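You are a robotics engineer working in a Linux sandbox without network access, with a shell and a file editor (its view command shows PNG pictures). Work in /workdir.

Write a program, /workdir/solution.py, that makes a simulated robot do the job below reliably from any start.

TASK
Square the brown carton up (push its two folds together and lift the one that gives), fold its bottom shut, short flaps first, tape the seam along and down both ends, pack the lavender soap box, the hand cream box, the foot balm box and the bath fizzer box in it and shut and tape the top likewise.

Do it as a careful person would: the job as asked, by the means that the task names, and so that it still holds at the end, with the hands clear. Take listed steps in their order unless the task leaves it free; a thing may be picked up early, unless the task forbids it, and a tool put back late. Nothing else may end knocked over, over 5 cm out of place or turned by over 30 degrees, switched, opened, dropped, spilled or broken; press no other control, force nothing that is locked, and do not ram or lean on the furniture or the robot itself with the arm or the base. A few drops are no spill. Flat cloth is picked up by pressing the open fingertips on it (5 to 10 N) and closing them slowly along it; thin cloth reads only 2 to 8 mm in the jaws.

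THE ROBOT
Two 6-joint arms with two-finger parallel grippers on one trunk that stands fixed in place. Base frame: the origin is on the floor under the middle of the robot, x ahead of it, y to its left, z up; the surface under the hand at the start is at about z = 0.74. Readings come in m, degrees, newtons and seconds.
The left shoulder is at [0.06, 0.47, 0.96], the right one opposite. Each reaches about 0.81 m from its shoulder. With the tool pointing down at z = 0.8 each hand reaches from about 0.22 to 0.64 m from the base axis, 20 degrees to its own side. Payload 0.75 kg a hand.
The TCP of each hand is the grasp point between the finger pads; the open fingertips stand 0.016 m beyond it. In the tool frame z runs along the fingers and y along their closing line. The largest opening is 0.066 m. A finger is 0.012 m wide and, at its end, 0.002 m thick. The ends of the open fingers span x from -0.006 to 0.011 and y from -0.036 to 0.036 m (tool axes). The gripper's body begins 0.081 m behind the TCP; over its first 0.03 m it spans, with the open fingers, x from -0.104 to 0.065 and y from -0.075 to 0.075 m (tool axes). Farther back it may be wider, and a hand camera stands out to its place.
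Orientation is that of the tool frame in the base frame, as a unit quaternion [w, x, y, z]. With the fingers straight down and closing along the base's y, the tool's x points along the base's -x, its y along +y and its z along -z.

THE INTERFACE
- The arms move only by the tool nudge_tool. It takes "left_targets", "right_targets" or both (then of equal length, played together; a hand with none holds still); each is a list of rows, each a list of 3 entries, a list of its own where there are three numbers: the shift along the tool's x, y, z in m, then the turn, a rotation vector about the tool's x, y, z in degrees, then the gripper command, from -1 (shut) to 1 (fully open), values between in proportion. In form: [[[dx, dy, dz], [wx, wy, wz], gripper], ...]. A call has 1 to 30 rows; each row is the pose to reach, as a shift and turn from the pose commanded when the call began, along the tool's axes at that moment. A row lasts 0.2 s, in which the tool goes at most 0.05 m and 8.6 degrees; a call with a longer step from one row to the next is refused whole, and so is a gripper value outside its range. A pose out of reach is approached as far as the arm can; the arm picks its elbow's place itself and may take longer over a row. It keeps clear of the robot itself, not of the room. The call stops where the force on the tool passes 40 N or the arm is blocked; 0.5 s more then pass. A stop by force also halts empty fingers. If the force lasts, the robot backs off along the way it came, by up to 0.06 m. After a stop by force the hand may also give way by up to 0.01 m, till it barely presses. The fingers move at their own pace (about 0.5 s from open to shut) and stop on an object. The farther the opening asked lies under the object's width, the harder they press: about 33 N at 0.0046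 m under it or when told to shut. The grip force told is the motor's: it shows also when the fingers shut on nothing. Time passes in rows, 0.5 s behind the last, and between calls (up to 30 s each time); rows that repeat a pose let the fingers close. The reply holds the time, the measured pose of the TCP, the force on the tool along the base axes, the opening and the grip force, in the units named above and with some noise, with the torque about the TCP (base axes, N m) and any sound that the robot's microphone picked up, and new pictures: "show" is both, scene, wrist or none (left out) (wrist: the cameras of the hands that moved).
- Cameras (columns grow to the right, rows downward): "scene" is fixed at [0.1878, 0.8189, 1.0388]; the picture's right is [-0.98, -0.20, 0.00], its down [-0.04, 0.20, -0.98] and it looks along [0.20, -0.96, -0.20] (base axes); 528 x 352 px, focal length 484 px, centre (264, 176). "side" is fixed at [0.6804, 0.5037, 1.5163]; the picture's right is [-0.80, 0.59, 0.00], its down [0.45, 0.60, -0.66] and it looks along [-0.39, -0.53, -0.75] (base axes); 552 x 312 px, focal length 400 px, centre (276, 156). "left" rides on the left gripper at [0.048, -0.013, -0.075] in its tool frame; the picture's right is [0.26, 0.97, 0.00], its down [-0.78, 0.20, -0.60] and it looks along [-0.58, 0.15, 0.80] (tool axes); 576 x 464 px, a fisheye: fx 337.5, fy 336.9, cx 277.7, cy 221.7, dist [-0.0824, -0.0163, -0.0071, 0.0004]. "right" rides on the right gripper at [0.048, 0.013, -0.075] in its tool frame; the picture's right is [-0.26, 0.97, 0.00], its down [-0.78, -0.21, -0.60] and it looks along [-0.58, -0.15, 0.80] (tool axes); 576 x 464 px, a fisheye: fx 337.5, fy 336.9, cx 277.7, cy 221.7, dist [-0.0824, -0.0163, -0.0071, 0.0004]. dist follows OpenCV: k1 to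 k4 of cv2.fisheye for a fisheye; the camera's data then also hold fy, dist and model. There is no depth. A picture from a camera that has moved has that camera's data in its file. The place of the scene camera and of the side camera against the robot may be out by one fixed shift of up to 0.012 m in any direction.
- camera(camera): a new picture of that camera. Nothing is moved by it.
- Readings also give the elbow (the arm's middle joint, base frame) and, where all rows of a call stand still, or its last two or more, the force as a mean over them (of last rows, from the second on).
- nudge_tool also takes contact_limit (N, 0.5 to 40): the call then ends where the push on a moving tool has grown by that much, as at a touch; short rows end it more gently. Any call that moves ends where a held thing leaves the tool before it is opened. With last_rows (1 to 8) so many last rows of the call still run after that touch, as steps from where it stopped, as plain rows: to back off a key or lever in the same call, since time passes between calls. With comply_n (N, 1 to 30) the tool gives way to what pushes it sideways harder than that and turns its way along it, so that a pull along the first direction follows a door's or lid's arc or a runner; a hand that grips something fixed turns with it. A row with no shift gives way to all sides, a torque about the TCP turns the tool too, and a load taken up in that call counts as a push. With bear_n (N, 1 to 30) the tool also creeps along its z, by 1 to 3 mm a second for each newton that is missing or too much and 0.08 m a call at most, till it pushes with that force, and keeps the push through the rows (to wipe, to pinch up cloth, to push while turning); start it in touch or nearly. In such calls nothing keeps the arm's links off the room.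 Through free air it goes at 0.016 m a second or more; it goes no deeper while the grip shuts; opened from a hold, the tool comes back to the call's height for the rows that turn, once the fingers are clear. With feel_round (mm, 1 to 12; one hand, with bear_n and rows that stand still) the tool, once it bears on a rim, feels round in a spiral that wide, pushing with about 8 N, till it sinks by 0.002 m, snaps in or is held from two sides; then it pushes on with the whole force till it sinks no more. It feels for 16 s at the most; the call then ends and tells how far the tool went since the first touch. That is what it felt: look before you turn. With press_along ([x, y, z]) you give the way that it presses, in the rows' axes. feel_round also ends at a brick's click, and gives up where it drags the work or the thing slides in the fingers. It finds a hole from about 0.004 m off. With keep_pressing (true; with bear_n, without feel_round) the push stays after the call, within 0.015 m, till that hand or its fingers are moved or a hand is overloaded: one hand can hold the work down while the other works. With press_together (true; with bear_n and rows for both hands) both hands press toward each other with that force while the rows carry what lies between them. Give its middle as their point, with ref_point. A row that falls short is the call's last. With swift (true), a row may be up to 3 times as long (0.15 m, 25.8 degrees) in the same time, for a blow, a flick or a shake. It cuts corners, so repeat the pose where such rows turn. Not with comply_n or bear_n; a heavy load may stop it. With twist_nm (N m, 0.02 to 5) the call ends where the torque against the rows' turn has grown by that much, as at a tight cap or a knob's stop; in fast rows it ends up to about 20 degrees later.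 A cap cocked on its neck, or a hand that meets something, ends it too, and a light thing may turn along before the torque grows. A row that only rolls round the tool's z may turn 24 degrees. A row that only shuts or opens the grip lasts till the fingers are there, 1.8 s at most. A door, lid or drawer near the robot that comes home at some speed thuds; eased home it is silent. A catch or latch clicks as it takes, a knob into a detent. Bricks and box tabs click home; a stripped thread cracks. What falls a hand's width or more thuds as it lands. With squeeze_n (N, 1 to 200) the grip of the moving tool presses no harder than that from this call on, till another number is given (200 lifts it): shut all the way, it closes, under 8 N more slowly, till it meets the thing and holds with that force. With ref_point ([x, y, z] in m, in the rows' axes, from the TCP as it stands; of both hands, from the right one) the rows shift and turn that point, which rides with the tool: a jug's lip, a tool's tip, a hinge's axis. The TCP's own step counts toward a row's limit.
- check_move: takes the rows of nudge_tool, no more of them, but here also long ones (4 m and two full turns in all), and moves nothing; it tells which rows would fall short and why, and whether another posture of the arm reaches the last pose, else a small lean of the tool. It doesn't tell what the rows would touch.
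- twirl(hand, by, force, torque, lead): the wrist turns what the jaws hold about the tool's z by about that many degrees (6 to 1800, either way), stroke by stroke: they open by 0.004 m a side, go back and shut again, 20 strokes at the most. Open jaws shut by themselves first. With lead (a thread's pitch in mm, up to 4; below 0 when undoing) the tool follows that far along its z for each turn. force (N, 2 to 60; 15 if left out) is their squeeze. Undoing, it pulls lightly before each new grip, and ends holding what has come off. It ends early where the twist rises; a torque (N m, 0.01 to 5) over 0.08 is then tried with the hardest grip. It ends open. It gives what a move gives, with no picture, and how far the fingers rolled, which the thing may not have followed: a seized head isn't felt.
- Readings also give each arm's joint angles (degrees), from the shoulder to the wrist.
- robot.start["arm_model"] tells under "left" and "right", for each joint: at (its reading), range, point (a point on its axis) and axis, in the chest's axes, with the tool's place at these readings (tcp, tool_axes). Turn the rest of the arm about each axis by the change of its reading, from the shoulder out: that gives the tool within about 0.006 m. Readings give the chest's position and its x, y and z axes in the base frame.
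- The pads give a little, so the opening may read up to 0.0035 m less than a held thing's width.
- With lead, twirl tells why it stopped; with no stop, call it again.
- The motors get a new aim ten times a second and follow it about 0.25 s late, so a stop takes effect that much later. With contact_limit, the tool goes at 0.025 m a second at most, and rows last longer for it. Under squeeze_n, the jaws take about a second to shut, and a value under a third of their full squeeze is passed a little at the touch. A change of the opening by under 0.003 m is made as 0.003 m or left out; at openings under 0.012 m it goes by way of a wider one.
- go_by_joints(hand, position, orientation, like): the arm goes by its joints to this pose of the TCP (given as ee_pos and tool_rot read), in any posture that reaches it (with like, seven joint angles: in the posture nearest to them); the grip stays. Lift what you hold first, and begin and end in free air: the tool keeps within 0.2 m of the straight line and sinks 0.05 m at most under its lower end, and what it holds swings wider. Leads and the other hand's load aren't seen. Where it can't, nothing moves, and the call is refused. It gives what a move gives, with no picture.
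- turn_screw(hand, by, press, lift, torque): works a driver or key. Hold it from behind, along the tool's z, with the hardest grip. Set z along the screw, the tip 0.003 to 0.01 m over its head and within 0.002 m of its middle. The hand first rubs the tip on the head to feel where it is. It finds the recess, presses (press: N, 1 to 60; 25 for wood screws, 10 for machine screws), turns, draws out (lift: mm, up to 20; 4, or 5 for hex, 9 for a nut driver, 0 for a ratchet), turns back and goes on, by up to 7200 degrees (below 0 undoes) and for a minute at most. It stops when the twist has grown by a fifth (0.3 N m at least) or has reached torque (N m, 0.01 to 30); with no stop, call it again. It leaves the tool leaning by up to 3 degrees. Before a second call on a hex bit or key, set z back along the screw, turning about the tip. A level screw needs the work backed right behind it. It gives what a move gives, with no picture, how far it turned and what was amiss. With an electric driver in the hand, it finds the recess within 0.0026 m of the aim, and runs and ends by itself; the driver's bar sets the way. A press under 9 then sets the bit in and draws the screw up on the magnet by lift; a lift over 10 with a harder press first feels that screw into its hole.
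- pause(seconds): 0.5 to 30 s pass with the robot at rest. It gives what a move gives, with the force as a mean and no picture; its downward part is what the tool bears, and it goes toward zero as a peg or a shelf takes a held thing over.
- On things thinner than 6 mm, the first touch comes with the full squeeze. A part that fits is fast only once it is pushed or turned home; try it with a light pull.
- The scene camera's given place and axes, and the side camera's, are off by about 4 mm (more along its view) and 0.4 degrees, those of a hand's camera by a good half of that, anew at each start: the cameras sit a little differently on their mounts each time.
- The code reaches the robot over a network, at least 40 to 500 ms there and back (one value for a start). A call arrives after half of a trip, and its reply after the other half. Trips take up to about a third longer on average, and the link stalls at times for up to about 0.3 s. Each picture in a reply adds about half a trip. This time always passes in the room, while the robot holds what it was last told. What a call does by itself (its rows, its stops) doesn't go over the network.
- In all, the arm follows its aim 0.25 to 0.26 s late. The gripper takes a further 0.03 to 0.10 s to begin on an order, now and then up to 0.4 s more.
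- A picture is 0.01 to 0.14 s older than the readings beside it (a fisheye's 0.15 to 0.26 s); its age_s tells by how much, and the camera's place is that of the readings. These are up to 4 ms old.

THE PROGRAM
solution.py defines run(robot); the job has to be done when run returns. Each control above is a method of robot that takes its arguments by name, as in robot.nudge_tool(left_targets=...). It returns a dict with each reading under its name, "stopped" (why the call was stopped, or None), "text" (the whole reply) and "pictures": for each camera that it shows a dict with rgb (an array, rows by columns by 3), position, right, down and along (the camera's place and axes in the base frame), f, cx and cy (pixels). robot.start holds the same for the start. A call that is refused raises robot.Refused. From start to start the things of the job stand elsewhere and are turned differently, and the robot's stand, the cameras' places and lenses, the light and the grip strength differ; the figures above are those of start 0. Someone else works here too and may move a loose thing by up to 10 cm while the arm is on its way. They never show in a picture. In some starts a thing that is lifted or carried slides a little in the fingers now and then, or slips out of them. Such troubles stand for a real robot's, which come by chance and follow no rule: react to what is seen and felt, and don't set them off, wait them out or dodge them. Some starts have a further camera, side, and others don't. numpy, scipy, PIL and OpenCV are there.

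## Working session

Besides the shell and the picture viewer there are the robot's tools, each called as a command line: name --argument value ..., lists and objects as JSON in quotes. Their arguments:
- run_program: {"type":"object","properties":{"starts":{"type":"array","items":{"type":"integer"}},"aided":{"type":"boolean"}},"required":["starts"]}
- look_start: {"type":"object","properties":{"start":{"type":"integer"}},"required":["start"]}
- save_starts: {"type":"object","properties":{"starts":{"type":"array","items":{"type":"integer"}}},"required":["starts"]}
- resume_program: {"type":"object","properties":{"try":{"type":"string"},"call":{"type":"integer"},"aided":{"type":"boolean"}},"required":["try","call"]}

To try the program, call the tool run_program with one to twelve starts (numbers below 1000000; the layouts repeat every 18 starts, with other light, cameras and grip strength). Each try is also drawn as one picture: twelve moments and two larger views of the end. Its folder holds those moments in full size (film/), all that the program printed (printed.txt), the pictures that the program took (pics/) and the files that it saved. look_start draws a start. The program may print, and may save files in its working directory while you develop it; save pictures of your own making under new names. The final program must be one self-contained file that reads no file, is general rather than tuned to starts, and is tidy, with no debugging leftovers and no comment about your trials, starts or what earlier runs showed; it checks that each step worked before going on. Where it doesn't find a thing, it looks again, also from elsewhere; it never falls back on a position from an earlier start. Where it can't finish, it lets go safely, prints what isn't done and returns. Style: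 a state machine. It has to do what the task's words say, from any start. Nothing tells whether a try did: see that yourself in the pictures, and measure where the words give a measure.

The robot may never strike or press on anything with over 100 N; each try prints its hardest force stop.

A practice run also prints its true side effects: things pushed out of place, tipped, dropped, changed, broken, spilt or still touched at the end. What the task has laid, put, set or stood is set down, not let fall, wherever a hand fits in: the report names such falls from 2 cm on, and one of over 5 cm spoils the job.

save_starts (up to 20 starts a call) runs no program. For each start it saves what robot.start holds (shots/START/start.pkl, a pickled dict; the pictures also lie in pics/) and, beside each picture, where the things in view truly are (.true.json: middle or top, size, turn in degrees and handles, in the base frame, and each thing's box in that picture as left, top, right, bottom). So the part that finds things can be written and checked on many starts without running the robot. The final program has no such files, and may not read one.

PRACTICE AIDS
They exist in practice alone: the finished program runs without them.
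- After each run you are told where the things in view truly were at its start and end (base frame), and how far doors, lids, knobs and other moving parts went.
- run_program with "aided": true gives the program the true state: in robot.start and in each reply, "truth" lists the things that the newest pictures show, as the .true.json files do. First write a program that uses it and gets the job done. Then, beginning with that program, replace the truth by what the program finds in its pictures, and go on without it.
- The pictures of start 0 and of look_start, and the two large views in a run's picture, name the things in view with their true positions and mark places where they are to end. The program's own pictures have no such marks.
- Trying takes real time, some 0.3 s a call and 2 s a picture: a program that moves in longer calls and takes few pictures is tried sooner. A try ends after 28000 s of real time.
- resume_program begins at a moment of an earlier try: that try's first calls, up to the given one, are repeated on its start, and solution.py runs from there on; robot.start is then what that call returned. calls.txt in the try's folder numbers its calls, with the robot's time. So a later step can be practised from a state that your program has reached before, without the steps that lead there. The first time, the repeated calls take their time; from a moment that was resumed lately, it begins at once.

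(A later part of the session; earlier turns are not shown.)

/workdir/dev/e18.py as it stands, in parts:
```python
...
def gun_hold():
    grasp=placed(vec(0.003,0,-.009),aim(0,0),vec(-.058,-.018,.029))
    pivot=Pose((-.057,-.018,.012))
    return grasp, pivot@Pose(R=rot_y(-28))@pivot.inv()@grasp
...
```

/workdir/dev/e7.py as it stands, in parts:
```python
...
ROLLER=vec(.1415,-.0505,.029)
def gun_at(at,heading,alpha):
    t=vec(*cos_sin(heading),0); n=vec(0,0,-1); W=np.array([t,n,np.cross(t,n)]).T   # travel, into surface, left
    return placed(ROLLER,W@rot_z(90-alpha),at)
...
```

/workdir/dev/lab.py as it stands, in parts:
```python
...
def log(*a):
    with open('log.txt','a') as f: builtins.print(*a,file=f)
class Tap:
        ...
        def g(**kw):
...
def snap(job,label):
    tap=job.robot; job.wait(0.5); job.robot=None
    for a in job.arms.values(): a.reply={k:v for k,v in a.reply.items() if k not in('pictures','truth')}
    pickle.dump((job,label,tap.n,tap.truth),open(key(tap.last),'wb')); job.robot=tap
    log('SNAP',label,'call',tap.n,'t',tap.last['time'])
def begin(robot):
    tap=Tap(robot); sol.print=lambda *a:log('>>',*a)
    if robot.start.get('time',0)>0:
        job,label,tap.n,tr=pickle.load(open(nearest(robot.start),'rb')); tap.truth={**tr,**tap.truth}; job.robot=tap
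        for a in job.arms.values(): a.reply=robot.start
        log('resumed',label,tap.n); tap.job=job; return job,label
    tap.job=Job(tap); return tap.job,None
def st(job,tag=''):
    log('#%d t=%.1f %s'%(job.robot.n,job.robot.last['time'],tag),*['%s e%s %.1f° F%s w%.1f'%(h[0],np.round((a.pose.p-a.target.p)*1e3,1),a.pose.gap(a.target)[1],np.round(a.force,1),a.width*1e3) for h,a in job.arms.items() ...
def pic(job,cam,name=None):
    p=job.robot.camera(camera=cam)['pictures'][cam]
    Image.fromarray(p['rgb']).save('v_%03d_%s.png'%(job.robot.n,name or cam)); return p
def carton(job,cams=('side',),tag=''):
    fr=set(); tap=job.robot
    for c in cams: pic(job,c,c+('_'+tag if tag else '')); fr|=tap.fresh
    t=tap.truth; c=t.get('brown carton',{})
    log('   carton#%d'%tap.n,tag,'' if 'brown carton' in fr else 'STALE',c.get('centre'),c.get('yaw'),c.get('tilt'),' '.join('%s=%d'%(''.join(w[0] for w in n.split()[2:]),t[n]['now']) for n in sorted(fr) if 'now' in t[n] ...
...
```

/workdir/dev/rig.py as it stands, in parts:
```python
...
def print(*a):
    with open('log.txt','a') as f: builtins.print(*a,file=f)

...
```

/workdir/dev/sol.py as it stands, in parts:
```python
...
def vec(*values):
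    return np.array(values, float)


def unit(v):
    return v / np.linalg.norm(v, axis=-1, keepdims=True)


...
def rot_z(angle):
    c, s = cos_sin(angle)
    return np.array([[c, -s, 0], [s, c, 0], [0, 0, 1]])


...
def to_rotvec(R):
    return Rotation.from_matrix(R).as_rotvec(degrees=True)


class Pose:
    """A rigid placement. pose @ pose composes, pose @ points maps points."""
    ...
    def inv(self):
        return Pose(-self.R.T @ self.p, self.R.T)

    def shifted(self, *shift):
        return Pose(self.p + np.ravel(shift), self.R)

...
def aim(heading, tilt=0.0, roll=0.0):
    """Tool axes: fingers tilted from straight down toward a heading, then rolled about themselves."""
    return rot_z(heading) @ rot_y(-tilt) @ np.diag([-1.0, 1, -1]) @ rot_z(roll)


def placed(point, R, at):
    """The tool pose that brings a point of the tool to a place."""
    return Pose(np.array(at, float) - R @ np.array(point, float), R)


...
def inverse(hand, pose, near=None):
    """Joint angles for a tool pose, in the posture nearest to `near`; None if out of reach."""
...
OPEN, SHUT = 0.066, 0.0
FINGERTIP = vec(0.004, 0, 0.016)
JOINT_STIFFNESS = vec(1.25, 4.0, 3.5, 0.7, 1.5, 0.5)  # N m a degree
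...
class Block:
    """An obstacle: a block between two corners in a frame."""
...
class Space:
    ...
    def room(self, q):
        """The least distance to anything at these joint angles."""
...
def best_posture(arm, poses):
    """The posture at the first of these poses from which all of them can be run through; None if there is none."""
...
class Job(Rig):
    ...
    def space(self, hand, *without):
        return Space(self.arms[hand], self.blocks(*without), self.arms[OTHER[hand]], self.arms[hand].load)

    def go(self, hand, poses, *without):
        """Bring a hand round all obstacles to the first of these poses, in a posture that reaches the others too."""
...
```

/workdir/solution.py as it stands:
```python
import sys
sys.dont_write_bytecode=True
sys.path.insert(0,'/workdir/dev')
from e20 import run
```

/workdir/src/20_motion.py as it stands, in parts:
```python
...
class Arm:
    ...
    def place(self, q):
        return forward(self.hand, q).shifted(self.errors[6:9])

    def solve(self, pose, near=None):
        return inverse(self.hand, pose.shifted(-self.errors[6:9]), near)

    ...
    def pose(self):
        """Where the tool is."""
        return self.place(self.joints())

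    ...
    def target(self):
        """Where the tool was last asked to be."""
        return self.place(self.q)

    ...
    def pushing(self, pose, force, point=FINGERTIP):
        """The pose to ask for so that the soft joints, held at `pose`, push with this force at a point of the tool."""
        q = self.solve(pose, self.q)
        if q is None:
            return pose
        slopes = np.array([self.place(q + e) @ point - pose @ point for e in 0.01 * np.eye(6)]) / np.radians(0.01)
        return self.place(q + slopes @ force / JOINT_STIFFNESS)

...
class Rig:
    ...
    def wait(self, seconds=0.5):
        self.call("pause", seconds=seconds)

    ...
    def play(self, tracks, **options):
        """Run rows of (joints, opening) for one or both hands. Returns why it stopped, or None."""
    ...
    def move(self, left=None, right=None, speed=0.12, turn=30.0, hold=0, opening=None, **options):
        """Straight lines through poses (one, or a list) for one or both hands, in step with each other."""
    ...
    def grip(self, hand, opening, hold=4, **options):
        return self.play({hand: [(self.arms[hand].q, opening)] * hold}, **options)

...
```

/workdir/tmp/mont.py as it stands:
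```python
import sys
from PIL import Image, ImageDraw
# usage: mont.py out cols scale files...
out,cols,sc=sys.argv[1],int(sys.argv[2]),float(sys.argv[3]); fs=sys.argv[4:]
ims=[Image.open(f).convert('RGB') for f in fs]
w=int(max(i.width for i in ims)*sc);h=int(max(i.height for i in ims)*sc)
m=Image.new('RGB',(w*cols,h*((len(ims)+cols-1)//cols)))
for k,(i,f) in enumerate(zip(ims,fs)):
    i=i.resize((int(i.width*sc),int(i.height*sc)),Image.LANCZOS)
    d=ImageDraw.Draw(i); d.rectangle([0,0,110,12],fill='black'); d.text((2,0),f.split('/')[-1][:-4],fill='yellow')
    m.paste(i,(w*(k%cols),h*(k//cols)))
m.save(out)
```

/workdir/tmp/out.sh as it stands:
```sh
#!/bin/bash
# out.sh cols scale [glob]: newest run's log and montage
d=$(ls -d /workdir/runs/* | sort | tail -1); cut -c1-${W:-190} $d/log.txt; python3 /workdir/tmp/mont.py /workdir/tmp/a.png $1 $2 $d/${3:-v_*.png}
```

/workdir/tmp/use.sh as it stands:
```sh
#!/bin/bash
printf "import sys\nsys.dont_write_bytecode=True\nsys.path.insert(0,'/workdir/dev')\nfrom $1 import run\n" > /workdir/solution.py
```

View /workdir/tmp/a.png

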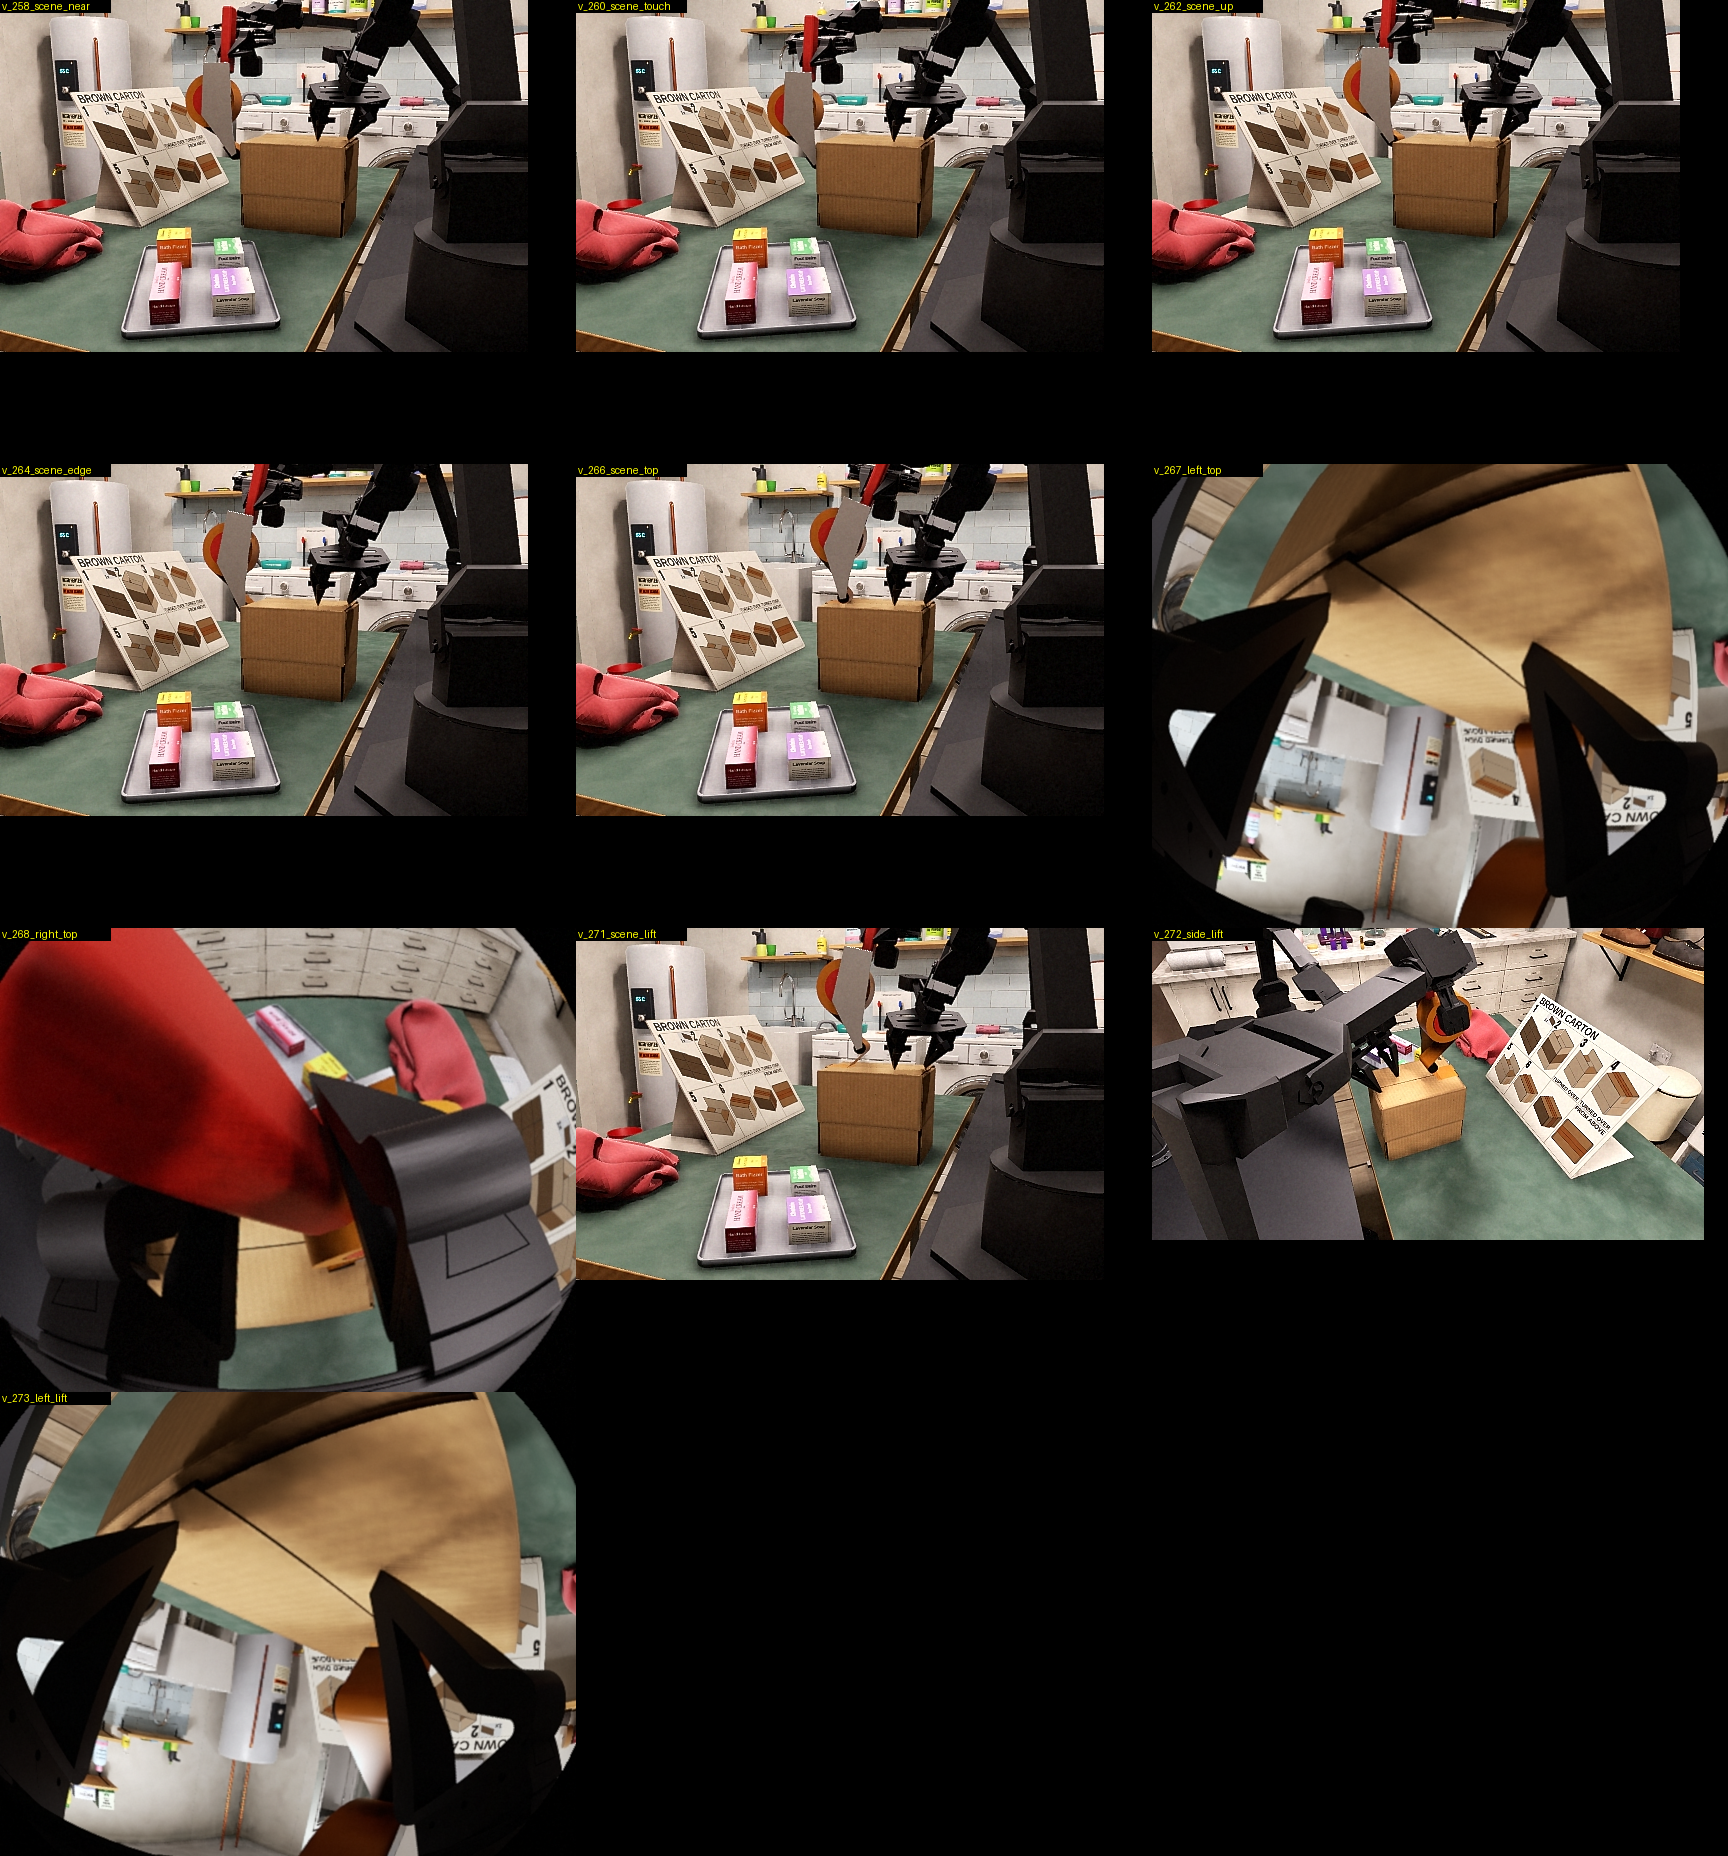

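```bash
cd /workdir && python3 - <<'E'
from PIL import Image
d='runs/034_start1/'
a=Image.open(d+'v_272_side_lift.png').crop((210,90,330,210)).resize((720,720),Image.LANCZOS)
b=Image.open(d+'v_271_scene_lift.png').crop((220,80,340,200)).resize((720,720),Image.LANCZOS)
o=Image.new('RGB',(1440,720)); o.paste(a,(0,0)); o.paste(b,(720,0)); o.save('tmp/a.png')
E
grep -n "rip" -r runs/034_start1/calls.txt runs/034_start1/printed.txt | head; grep -c rip runs/01[4-7]*/log.txt
```

```text
runs/014_start1/log.txt:0
runs/015_start1/log.txt:0
runs/016_start1/log.txt:0
runs/017_start1/log.txt:0
```

View /workdir/tmp/a.png

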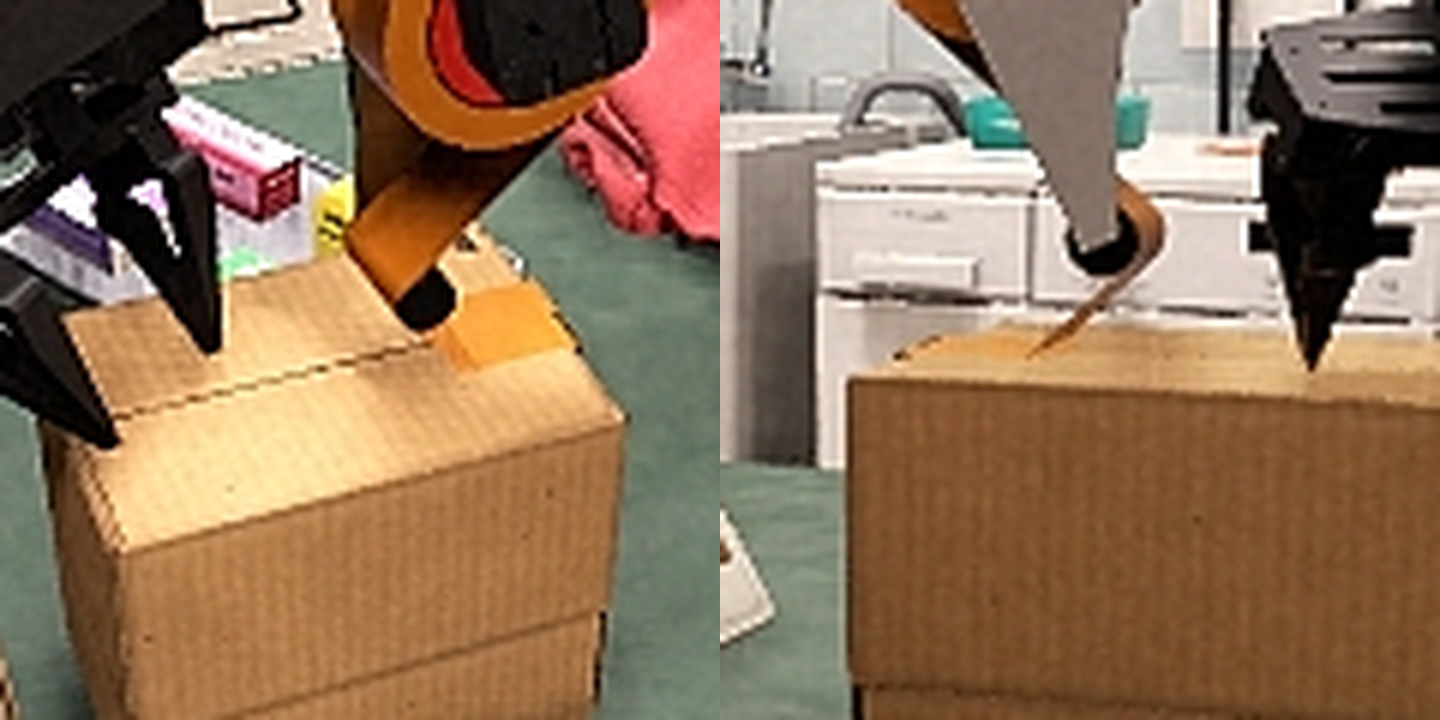

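```bash
cd /workdir
cat > dev/e21.py <<'E'
from lab import *
from e7 import gun_at, ROLLER
def look_at(s,hand,eye,at,*without):
    """camera at eye looking at a point, any roll that is reachable"""
    m=s.mounts[hand]; z=unit(vec(*at)-eye); arm=s.arms[hand]; sp=s.space(hand,*without); best=[]
    for roll in range(0,360,15):
        x=unit(np.cross(z,(0,0,1))); R=np.array([x,np.cross(z,x),z]).T@rot_z(roll); p=Pose(eye,R)@m.inv(); q=best_posture(arm,[p])
        if q is not None and sp.room(q)>.012: best.append((np.abs(q-arm.q).sum(),p))
    s.go(hand,min(best,key=lambda b:b[0])[1],*without); s.wait()
def run(robot):
    s,label=begin(robot); hold=s.hold; r=s.right
    U=Pose((.365,-.047-.003,.9115),rot_z(-178.9)); tip=hold.inv()@ROLLER
    def P(x,z,psi,fx=0,fz=0):
        p=gun_at(U@vec(x,0,z),U.yaw,psi)@hold
        return r.pushing(r.pushing(p,vec(0,0,3.5),hold.inv()@vec(.02,0,.029)),U.R@vec(fx,0,fz),tip)
    def S(tag,cams=('scene',)):
        st(s,tag); log('     roller',1e3*(U.inv()@(r.pose@tip)),r.q); carton(s,cams,tag)
    s.move(left=s.left.target.shifted(0,.01,.09),speed=.05); s.move(left=s.left.target.shifted(0,.14,.03)); S('free')
    s.things['carton']=[Block(U,(-.104,-.074,-.17),(.104,.074,.004))]
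    look_at(s,'left',vec(.56,.13,.95),(.47,-.05,.89)); pic(s,'left')
    L=lambda z,f=0:s.left.pushing(placed(FINGERTIP,aim(-90,45,0),U@vec(0,-.058,.007+z)),vec(0,0,-f))
    s.grip('left',SHUT,1); s.go('left',[L(.04),L(0)]); s.move(left=L(0,12),speed=.04,hold=1)
    s.move(right=P(.04,.0155,-8,0,-4),speed=.03); S('mid')
    s.move(right=P(.10,.0155,-8,0,-4),speed=.03); S('end',('scene','side'))
    snap(s,'end')
E
python3 dev/fake.py e21 514.8; grep roller /tmp/fake/log.txt; tmp/use.sh e21
```

```text
dry run ok, 35 s
     roller [-30.939   7.714  14.792] [37.507 10.655 84.675 57.476 50.418 94.354]
     roller [39.285  2.55  18.339] [42.454  3.229 93.585 57.767 46.949 98.779]
     roller [98.434  3.302 16.702] [ 49.315  -4.712 103.019  56.104  40.428 102.309]
```

resume_program --try "034_start1" --call 269 --aided true

```text
start 1: the program ran to its end; ended at 557 s after 18 calls; force stops 0; side effects: care carton front bottom is still touched; care gun is still touched; picture: runs/035_start1/film.png
truly, at the start (base frame, m): brown carton middle [0.446, -0.038, 0.742], turned -105.0 degrees; lavender soap box middle [0.355, 0.338, 0.759], turned -62.0 degrees; brown carton inside top [0.403, -0.027, 0.813], turned -105.0 degrees; hand cream box middle [0.432, 0.373, 0.761], turned -62.0 degrees; foot balm box middle [0.416, 0.214, 0.758], turned -62.0 degrees; bath fizzer box middle [0.494, 0.247, 0.769], turned -62.0 degrees; brown carton left bottom flap middle [0.374, 0.012, 0.748], turned to 0.0 degrees (shut 90.0, open 0.0); brown carton front bottom flap middle [0.362, -0.016, 0.742], turned to 0.0 degrees (shut 90.0, open 0.0); brown carton left wall middle [0.454, -0.009, 0.748], turned to 2.0 degrees (shut 90.0, open 0.0);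 brown carton back bottom flap middle [0.327, -0.152, 0.751], turned to 0.0 degrees (shut 90.0, open 0.0); brown carton back wall middle [0.41, -0.174, 0.751], turned to 178.0 degrees (shut 90.0, open 0.0); brown carton right bottom flap middle [0.323, -0.182, 0.744], turned to -0.0 degrees (shut 90.0, open 0.0); brown carton left top flap middle [0.533, -0.03, 0.748], turned to 0.0 degrees (shut 90.0, open 0.0); brown carton front top flap middle [0.529, -0.06, 0.742], turned to 0.0 degrees (shut 90.0, open 0.0); brown carton right wall middle [0.402, -0.203, 0.744], turned to 2.0 degrees (shut 90.0, open 0.0); brown carton back top flap middle [0.494, -0.196, 0.751], turned to 0.0 degrees (shut 90.0, open 0.0)
truly, at the end (base frame, m): brown carton middle [0.367, 0.031, 0.861], turned -179.0 degrees; lavender soap box middle [0.355, 0.338, 0.759], turned -62.0 degrees; brown carton inside top [0.369, -0.04, 0.906], turned -179.0 degrees; hand cream box middle [0.432, 0.373, 0.761], turned -62.0 degrees; foot balm box middle [0.416, 0.214, 0.758], turned -62.0 degrees; bath fizzer box middle [0.494, 0.247, 0.769], turned -62.0 degrees; brown carton front bottom flap middle [0.368, -0.004, 0.912], turned to 90.6 degrees (shut 90.0, open 0.0); tape gun middle [0.307, -0.043, 1.075], turned 9.0 degrees; brown carton right bottom flap middle [0.301, -0.043, 0.903], turned to 98.6 degrees (shut 90.0, open 0.0); brown carton left bottom flap middle [0.434, -0.038, 0.905], turned to 95.9 degrees (shut 90.0, open 0.0); brown carton back bottom flap middle [0.367, -0.077, 0.912], turned to 90.7 degrees (shut 90.0, open 0.0); brown carton right wall middle [0.266, -0.043, 0.861], turned to 88.8 degrees (shut 90.0, open 0.0); brown carton left wall middle [0.469, -0.038,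 0.861], turned to 88.8 degrees (shut 90.0, open 0.0); brown carton front top flap middle [0.367, 0.03, 0.775], turned to 1.9 degrees (shut 90.0, open 0.0); brown carton back wall middle [0.368, -0.112, 0.861], turned to 91.2 degrees (shut 90.0, open 0.0); brown carton right top flap middle [0.266, -0.043, 0.779], turned to -0.0 degrees (shut 90.0, open 0.0)
truly, parts that move: brown carton left bottom flap turns from 90 (shut) to 0 (open) degrees: 0 at the start, 0 to 96 on the way, 95.9 at the end; brown carton front bottom flap turns from 90 (shut) to 0 (open) degrees: 0 at the start, 0 to 90.6 on the way, 90.6 at the end; brown carton left wall turns from 90 (shut) to 0 (open) degrees: 2 at the start, 2 to 88.9 on the way, 88.8 at the end; brown carton back bottom flap turns from 90 (shut) to 0 (open) degrees: 0 at the start, 0 to 90.8 on the way, 90.7 at the end; brown carton back wall turns from 90 (shut) to 0 (open) degrees: 178 at the start, 91.1 to 178 on the way, 91.2 at the end; brown carton right bottom flap turns from 90 (shut) to 0 (open) degrees: -0 at the start, -0 to 98.6 on the way, 98.6 at the end; brown carton left top flap turns from 90 (shut) to 0 (open) degrees: 0 at the start, 0 to 0 on the way, -0 at the end; brown carton front top flap turns from 90 (shut) to 0 (open) degrees: 0 at the start, 0 to 4.5 on the way, 1.9 at the end
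```

```bash
cd /workdir && W=250 tmp/out.sh 3 1
```

```text
resumed half 269
#271 t=519.6 free l e[ 1.1  0.2 12.5] 2.0° F[ 2.1 -4.  -0.3] w66.0 r e[ 0.8 -1.   2.1] 1.3° F[4.1 1.8 1.8] w23.1
     roller [-36.162   7.835  11.637] [37.507 10.655 84.675 57.476 50.418 94.354]
   carton#272 free  [0.367, 0.034, 0.861] -179.0 90 bbf=90 bw=91 fbf=90 ftf=3 lbf=95 lw=88 rbf=98 rtf=0 rw=88
   ! 273 heard: rip
   ! 282 heard: rip, rip
#282 t=551.1 mid l e[ 1.8 -3.3 23.6] 3.1° F[-1.2  1.6  7.2] w0.0 r e[ 3.6 -2.4  0.3] 1.2° F[5.5 3.7 3.4] w22.7
     roller [31.533  4.787 14.692] [42.454  3.229 93.585 57.767 46.949 98.779]
   carton#283 mid  [0.367, 0.031, 0.861] -179.0 90 bbf=90 bw=91 fbf=90 ftf=2 lbf=95 lw=88 rbf=98 rtf=0 rw=88
   ! 284 heard: rip, rip
#284 t=554.7 end l e[ 1.8 -3.4 23.5] 3.1° F[ 0.2 -0.1  7.3] w0.0 r e[ 2.4 -1.   0.2] 1.1° F[4.4 2.6 2.1] w22.7
     roller [92.776  3.414 14.701] [ 49.315  -4.712 103.019  56.104  40.428 102.309]
   carton#286 end  [0.367, 0.031, 0.861] -179.0 90 bbf=90 bw=91 fbf=90 ftf=1 lbf=95 lw=88 rbf=98 rtf=0 rw=88
SNAP end call 287 t 557.1
```

View /workdir/tmp/a.png

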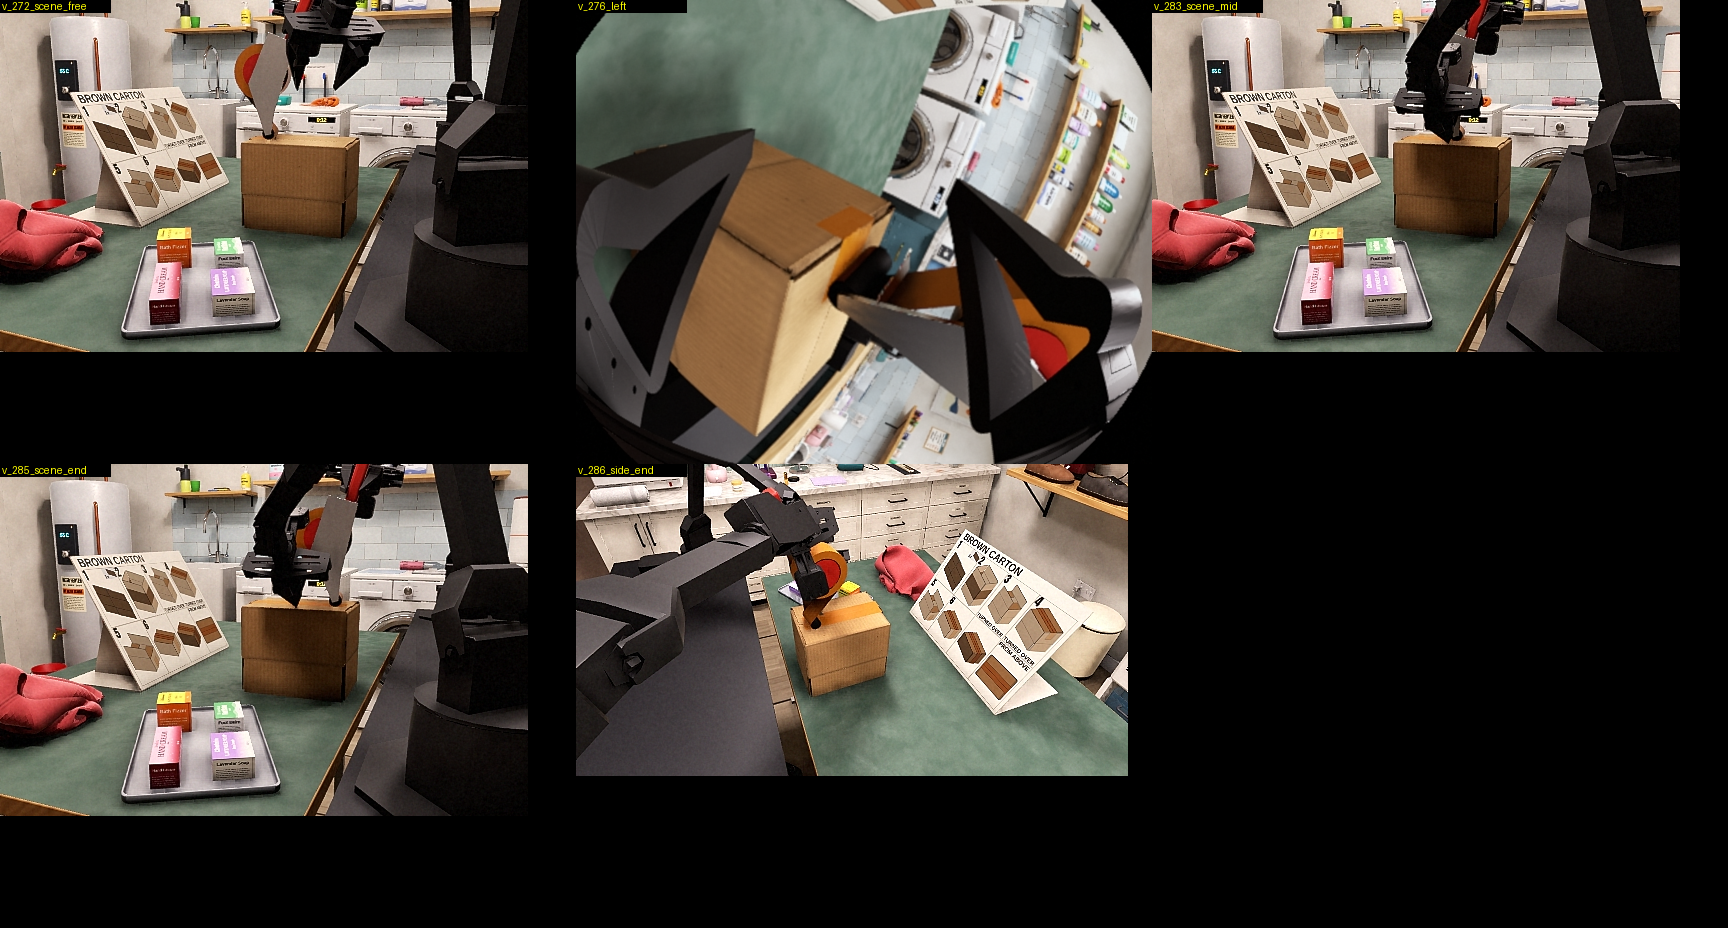

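```bash
cd /workdir
cat > tmp/k2.py <<'E'
import sys; sys.path.insert(0,'/workdir/dev'); sys.dont_write_bytecode=True
from lab import *
from e18 import gun_hold
from e7 import gun_at
grasp,hold=gun_hold()
U=Pose((.365,-.05,.9115),rot_z(-179)); near=None
for x,z,psi in [(.105,.016,p) for p in range(-8,-70,-6)]+[(.116,-.055,p) for p in range(-60,10,8)]:
    q=inverse('right',gun_at(U@vec(x,0,z),U.yaw,psi)@hold,near); near=q if q is not None else near; print('  ',x,z,psi,None if q is None else np.round(q))
E
python3 tmp/k2.py
```

```text
   0.105 0.016 -8 [ 52.  -8. 106.  54.  38. 105.]
   0.105 0.016 -14 [ 57. -11. 110.  50.  31. 105.]
   0.105 0.016 -20 [ 62. -14. 113.  45.  24. 107.]
   0.105 0.016 -26 [ 67. -16. 117.  34.  17. 114.]
   0.105 0.016 -32 [ 73. -17. 121.  10.  10. 134.]
   0.105 0.016 -38 [ 79. -18. 124. -47.   8. 188.]
   0.105 0.016 -44 [ 85. -18. 128. -88.  13. 226.]
   0.105 0.016 -50 [  90.  -16.  131. -104.   21.  239.]
   0.105 0.016 -56 [  95.  -14.  133. -112.   29.  244.]
   0.105 0.016 -62 [ 100.  -11.  135. -118.   38.  247.]
   0.105 0.016 -68 [ 103.   -6.  137. -121.   46.  249.]
   0.116 -0.055 -60 [ 101.   -1.  140. -130.   46.  266.]
   0.116 -0.055 -52 [  95.   -7.  139. -130.   34.  269.]
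   0.116 -0.055 -44 [  87.  -11.  136. -133.   22.  273.]
   0.116 -0.055 -36 [  80.  -13.  133. -145.   10.  288.]
   0.116 -0.055 -28 [ 72. -13. 129. -68.  -5. 214.]
   0.116 -0.055 -20 [  64.  -11.  125. -102.  -15.  252.]
   0.116 -0.055 -12 [  57.   -7.  120. -107.  -26.  262.]
   0.116 -0.055 -4 [  51.   -3.  115. -108.  -35.  267.]
   0.116 -0.055 4 [  46.    2.  109. -108.  -43.  272.]
```

```bash
cd /workdir && cat > dev/gunlab.py <<'E'
from lab import *
from e7 import gun_at, ROLLER
class Taper:
    def __init__(t,s,U): t.s=s; t.U=U; t.r=s.right; t.hold=s.hold; t.tip=s.hold.inv()@ROLLER; t.com=s.hold.inv()@vec(.02,0,.029); t.last=None; t.q=None
    def gun(t,x,z,psi): return gun_at(t.U@vec(x,0,z),t.U.yaw,psi)@t.hold
    def loaded(t,q,fx,fz):
        r=t.r; p=r.place(q); out=q.copy()
        for f,pt in ((vec(0,0,3.5),t.com),(t.U.R@vec(fx,0,fz),t.tip)):
            out=out+np.array([r.place(q+e)@pt-p@pt for e in .01*np.eye(6)])/np.radians(.01)@f/JOINT_STIFFNESS
        return out
    def start(t,*w): t.last=np.array(w,float); t.q=t.r.solve(t.gun(*w[:3]),t.r.q)
    def run(t,*ways,speed=.025,turn=12,hold=1,**k):
        r=t.r; track=[]
        for w in ways:
            w=np.array(w,float); d=np.abs(w-t.last); n=int(np.ceil(max(np.hypot(*d[:2])/speed/.2,d[2]/turn/.2,1)))
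            for i in range(n):
                u=t.last+(w-t.last)*(i+1)/n; want=t.gun(*u[:3]); q0=t.q
                def res(q):
                    p=r.place(q); return np.r_[(p@t.tip-want@t.tip)/.0003,to_rotvec(want.R.T@p.R)/3,(q-q0)/vec(30,30,30,2.5,30,30)]
                t.q=least_squares(res,q0).x; track.append((t.loaded(t.q,*u[3:]),r.opening))
            t.last=w
        return t.s.play({'right':track+track[-1:]*hold},**k)
    def S(t,tag,cams=('scene',)):
        s=t.s; st(s,tag); g=t.U.inv()@t.r.pose@t.hold.inv(); log('     roller',1e3*(g@ROLLER),'psi %.0f'%np.degrees(np.arctan2(g.R[0,0],-g.R[2,0])),'axis',g.R[:,2],np.round(t.q)); carton(s,cams,tag)
E
cat > dev/e22.py <<'E'
from gunlab import *
from e21 import look_at
def run(robot):
    s,label=begin(robot); U=Pose((.365,-.047-.003,.9115),rot_z(-178.9)); t=Taper(s,U); t.start(.1,.0155,-8,0,-4)
    t.run((.105,.0155,-52,0,-3)); t.S('leaned')
    t.run((.122,.012,-58,0,-3),(.124,-.005,-62,-2,-1),(.118,-.025,-65,-3,0)); t.S('over')
    t.run((.1155,-.06,-65,-4,-1)); t.S('down',('scene','side')); snap(s,'down')
    t.run((.1155,-.06,-45,-4,0)); t.S('45')
    t.run((.122,-.06,-28,-4,0)); t.S('28')
    t.run((.128,-.06,-10,-4,0)); t.S('10')
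    t.run((.17,-.06,-10,0,0)); t.S('away',('scene','side'))
E
python3 dev/fake.py e22 557.1; grep roller /tmp/fake/log.txt; tmp/use.sh e22
```

```text
dry run ok, 21 s
     roller [104.838   2.412  12.603] psi -52 axis [-0.024  0.999 -0.028] [ 87. -17. 135.  55. -20.  76.]
     roller [106.677  -0.229 -11.676] psi -67 axis [0.04  0.999 0.006] [101.  -1. 137.  55. -46.  77.]
     roller [101.615   4.84  -51.615] psi -66 axis [0.056 0.998 0.011] [101.   6. 139.  49. -52.  85.]
     roller [ 95.747  -1.868 -39.195] psi -48 axis [ 0.036  0.999 -0.005] [ 86.  -8. 135.  46. -22.  93.]
     roller [ 97.049   0.815 -46.122] psi -32 axis [0.056 0.998 0.041] [ 73.  -9. 125.  45.   1. 102.]
     roller [101.566   2.721 -50.625] psi -15 axis [0.066 0.993 0.099] [ 60.  -3. 112.  50.  24. 107.]
     roller [165.989  -2.27  -51.024] psi -12 axis [0.027 0.999 0.046] [ 65.  -8. 119.  57.  20. 102.]
```

resume_program --try "035_start1" --call 287 --aided true

```text
start 1: the program ran to its end; ended at 586 s after 17 calls; force stops 0; side effects: care carton front bottom is still touched; care gun is still touched; picture: runs/036_start1/film.png
truly, at the start (base frame, m): brown carton middle [0.446, -0.038, 0.742], turned -105.0 degrees; lavender soap box middle [0.355, 0.338, 0.759], turned -62.0 degrees; brown carton inside top [0.403, -0.027, 0.813], turned -105.0 degrees; hand cream box middle [0.432, 0.373, 0.761], turned -62.0 degrees; foot balm box middle [0.416, 0.214, 0.758], turned -62.0 degrees; bath fizzer box middle [0.494, 0.247, 0.769], turned -62.0 degrees; brown carton left bottom flap middle [0.374, 0.012, 0.748], turned to 0.0 degrees (shut 90.0, open 0.0); brown carton front bottom flap middle [0.362, -0.016, 0.742], turned to 0.0 degrees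 (shut 90.0, open 0.0); brown carton left wall middle [0.454, -0.009, 0.748], turned to 2.0 degrees (shut 90.0, open 0.0); brown carton back bottom flap middle [0.327, -0.152, 0.751], turned to 0.0 degrees (shut 90.0, open 0.0); brown carton back wall middle [0.41, -0.174, 0.751], turned to 178.0 degrees (shut 90.0, open 0.0); brown carton right bottom flap middle [0.323, -0.182, 0.744], turned to -0.0 degrees (shut 90.0, open 0.0); brown carton left top flap middle [0.533, -0.03, 0.748], turned to 0.0 degrees (shut 90.0, open 0.0); brown carton front top flap middle [0.529, -0.06, 0.742], turned to 0.0 degrees (shut 90.0, open 0.0); brown carton right wall middle [0.402, -0.203, 0.744], turned to 2.0 degrees (shut 90.0, open 0.0); brown carton back top flap middle [0.494, -0.196, 0.751], turned to 0.0 degrees (shut 90.0, open 0.0)
truly, at the end (base frame, m): brown carton middle [0.371, 0.034, 0.861], turned -177.0 degrees; lavender soap box middle [0.355, 0.338, 0.759], turned -62.0 degrees; brown carton inside top [0.375, -0.038, 0.906], turned -177.0 degrees; hand cream box middle [0.432, 0.373, 0.761], turned -62.0 degrees; foot balm box middle [0.416, 0.214, 0.758], turned -62.0 degrees; bath fizzer box middle [0.494, 0.247, 0.769], turned -62.0 degrees; brown carton front bottom flap middle [0.373, -0.002, 0.912], turned to 90.6 degrees (shut 90.0, open 0.0); tape gun middle [0.217, -0.04, 0.989], turned -25.0 degrees; brown carton right bottom flap middle [0.307, -0.042, 0.903], turned to 98.6 degrees (shut 90.0, open 0.0); brown carton back bottom flap middle [0.374, -0.074, 0.912], turned to 90.7 degrees (shut 90.0, open 0.0); brown carton right wall middle [0.272, -0.044, 0.861], turned to 88.8 degrees (shut 90.0, open 0.0); brown carton left wall middle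 [0.475, -0.033, 0.861], turned to 88.8 degrees (shut 90.0, open 0.0); brown carton front top flap middle [0.371, 0.032, 0.775], turned to 2.1 degrees (shut 90.0, open 0.0); brown carton back wall middle [0.376, -0.11, 0.861], turned to 91.2 degrees (shut 90.0, open 0.0); brown carton right top flap middle [0.272, -0.043, 0.779], turned to -0.0 degrees (shut 90.0, open 0.0); brown carton left top flap middle [0.475, -0.033, 0.779], turned to -0.0 degrees (shut 90.0, open 0.0)
truly, parts that move: brown carton left bottom flap turns from 90 (shut) to 0 (open) degrees: 0 at the start, 0 to 95.9 on the way, 95.9 at the end; brown carton front bottom flap turns from 90 (shut) to 0 (open) degrees: 0 at the start, 0 to 90.6 on the way, 90.6 at the end; brown carton left wall turns from 90 (shut) to 0 (open) degrees: 2 at the start, 2 to 88.8 on the way, 88.8 at the end; brown carton back bottom flap turns from 90 (shut) to 0 (open) degrees: 0 at the start, 0 to 90.8 on the way, 90.7 at the end; brown carton back wall turns from 90 (shut) to 0 (open) degrees: 178 at the start, 91.2 to 178 on the way, 91.2 at the end; brown carton right bottom flap turns from 90 (shut) to 0 (open) degrees: -0 at the start, -0 to 98.6 on the way, 98.6 at the end; brown carton left top flap turns from 90 (shut) to 0 (open) degrees: 0 at the start, 0 to 0 on the way, -0 at the end; brown carton front top flap turns from 90 (shut) to 0 (open) degrees: 0 at the start, 0 to 3.9 on the way, 2.1 at the end
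```

```bash
cd /workdir && cat > tmp/crop.py <<'E'
import sys,glob
from PIL import Image, ImageDraw
# crop.py cols scale l t r b glob
c=int(sys.argv[1]); k=float(sys.argv[2]); box=tuple(map(int,sys.argv[3:7])); d=sorted(glob.glob('/workdir/runs/*'))[-1]
fs=sorted(f for g in sys.argv[7:] for f in glob.glob(d+'/'+g)); w,h=int((box[2]-box[0])*k),int((box[3]-box[1])*k)
o=Image.new('RGB',(w*min(c,len(fs)),h*((len(fs)+c-1)//c)))
for i,f in enumerate(fs):
    im=Image.open(f).crop(box).resize((w,h),Image.LANCZOS); D=ImageDraw.Draw(im); D.rectangle((0,0,110,11),fill=0); D.text((1,0),f.split('/')[-1][2:-4],fill=(255,255,0)); o.paste(im,(i%c*w,i//c*h))
o.save('/workdir/tmp/a.png')
E
W=170 tmp/out.sh 3 1; python3 tmp/crop.py 4 2 270 40 460 240 'v_*scene*.png'
```

```text
resumed end 287
#288 t=562.1 leaned l e[ 2.1 -3.6 23.5] 3.1° F[-0.6  0.8  8.6] w0.0 r e[ 0.5 -2.3 -4.2] 1.9° F[ 1.6 -0.5 -2.3] w21.8
     roller [110.331   3.301   6.651] psi -50 axis [-0.016  0.999 -0.035] [ 87. -17. 135.  55. -20.  76.]
   carton#289 leaned  [0.367, 0.031, 0.861] -179.0 90 bbf=90 bw=91 fbf=90 ftf=1 lbf=95 lw=88 rbf=98 rtf=0 rw=88
#290 t=566.3 over l e[ 2.1 -3.6 23.5] 3.0° F[-1.5  0.6  8. ] w0.0 r e[ 0.5 -3.8 -6.6] 1.6° F[-0.4 -3.7 -1.8] w22.0
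     roller [109.718   5.954 -23.889] psi -65 axis [0.048 0.999 0.019] [101.  -1. 137.  55. -46.  77.]
   carton#291 over  [0.367, 0.031, 0.861] -179.0 90 bbf=90 bw=91 fbf=90 ftf=1 lbf=95 lw=88 rbf=98 rtf=0 rw=88
#292 t=569.6 down l e[ 2.1 -3.6 23.6] 2.9° F[-1.6  1.4  7.7] w0.0 r e[-0.2 -0.8 -2.9] 1.9° F[-1.4  0.1 -0.6] w22.0
     roller [106.517   3.611 -60.098] psi -64 axis [0.056 0.998 0.007] [101.   6. 139.  49. -52.  85.]
   carton#294 down  [0.367, 0.031, 0.861] -179.0 90 bbf=90 bw=91 fbf=90 ftf=1 lbf=95 lw=88 rbf=98 rtf=0 rw=88
SNAP down call 295 t 571.9
#296 t=574.8 45 l e[ 2.2 -3.7 23.5] 2.9° F[-0.9  1.2  7.3] w0.0 r e[ -7.2  -2.1 -11.2] 1.6° F[-3.   2.4 -6.3] w22.2
     roller [107.035   3.078 -58.257] psi -47 axis [0.031 0.999 0.023] [ 86.  -8. 135.  46. -22.  93.]
   carton#297 45  [0.367, 0.031, 0.861] -178.0 90 bbf=90 bw=91 fbf=90 ftf=1 lbf=95 lw=88 rbf=98 rtf=0 rw=88
   ! 298 heard: snap
#298 t=578.2 28 l e[ 6.1 -1.1 23.7] 3.0° F[-0.2  0.4  7.2] w0.0 r e[-16.9   1.3  -5.6] 2.6° F[-6.9 -4.4 -0.5] w22.2
     roller [122.563  -3.015 -54.434] psi -30 axis [0.039 0.998 0.04 ] [ 73.  -9. 125.  45.   1. 102.]
   carton#299 28  [0.371, 0.034, 0.861] -177.0 90 bbf=90 bw=91 fbf=90 ftf=2 lbf=95 lw=88 rbf=98 rtf=0 rw=88
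#300 t=581.3 10 l e[ 6.2 -1.1 23.7] 3.0° F[0.3 1.5 5.7] w0.0 r e[-20.1   6.3   5.2] 2.9° F[-8.8 -2.2  5.3] w22.2
     roller [130.674  -8.48  -45.84 ] psi -12 axis [0.046 0.995 0.083] [ 60.  -3. 112.  50.  24. 107.]
   carton#301 10  [0.371, 0.034, 0.861] -177.0 90 bbf=90 bw=91 fbf=90 ftf=2 lbf=95 lw=88 rbf=98 rtf=0 rw=88
#302 t=584.7 away l e[ 6.  -1.4 23.8] 3.0° F[0.8 0.7 8.3] w0.0 r e[ 2.2 -2.7 -9.2] 1.2° F[ 3.3  5.5 -3.2] w22.2
     roller [163.591   2.923 -61.946] psi -12 axis [0.022 0.997 0.07 ] [ 65.  -8. 119.  57.  20. 102.]
   carton#304 away  [0.371, 0.034, 0.861] -177.0 90 bbf=90 bw=91 fbf=90 ftf=2 lbf=95 lw=88 rbf=98 rtf=0 rw=88
```

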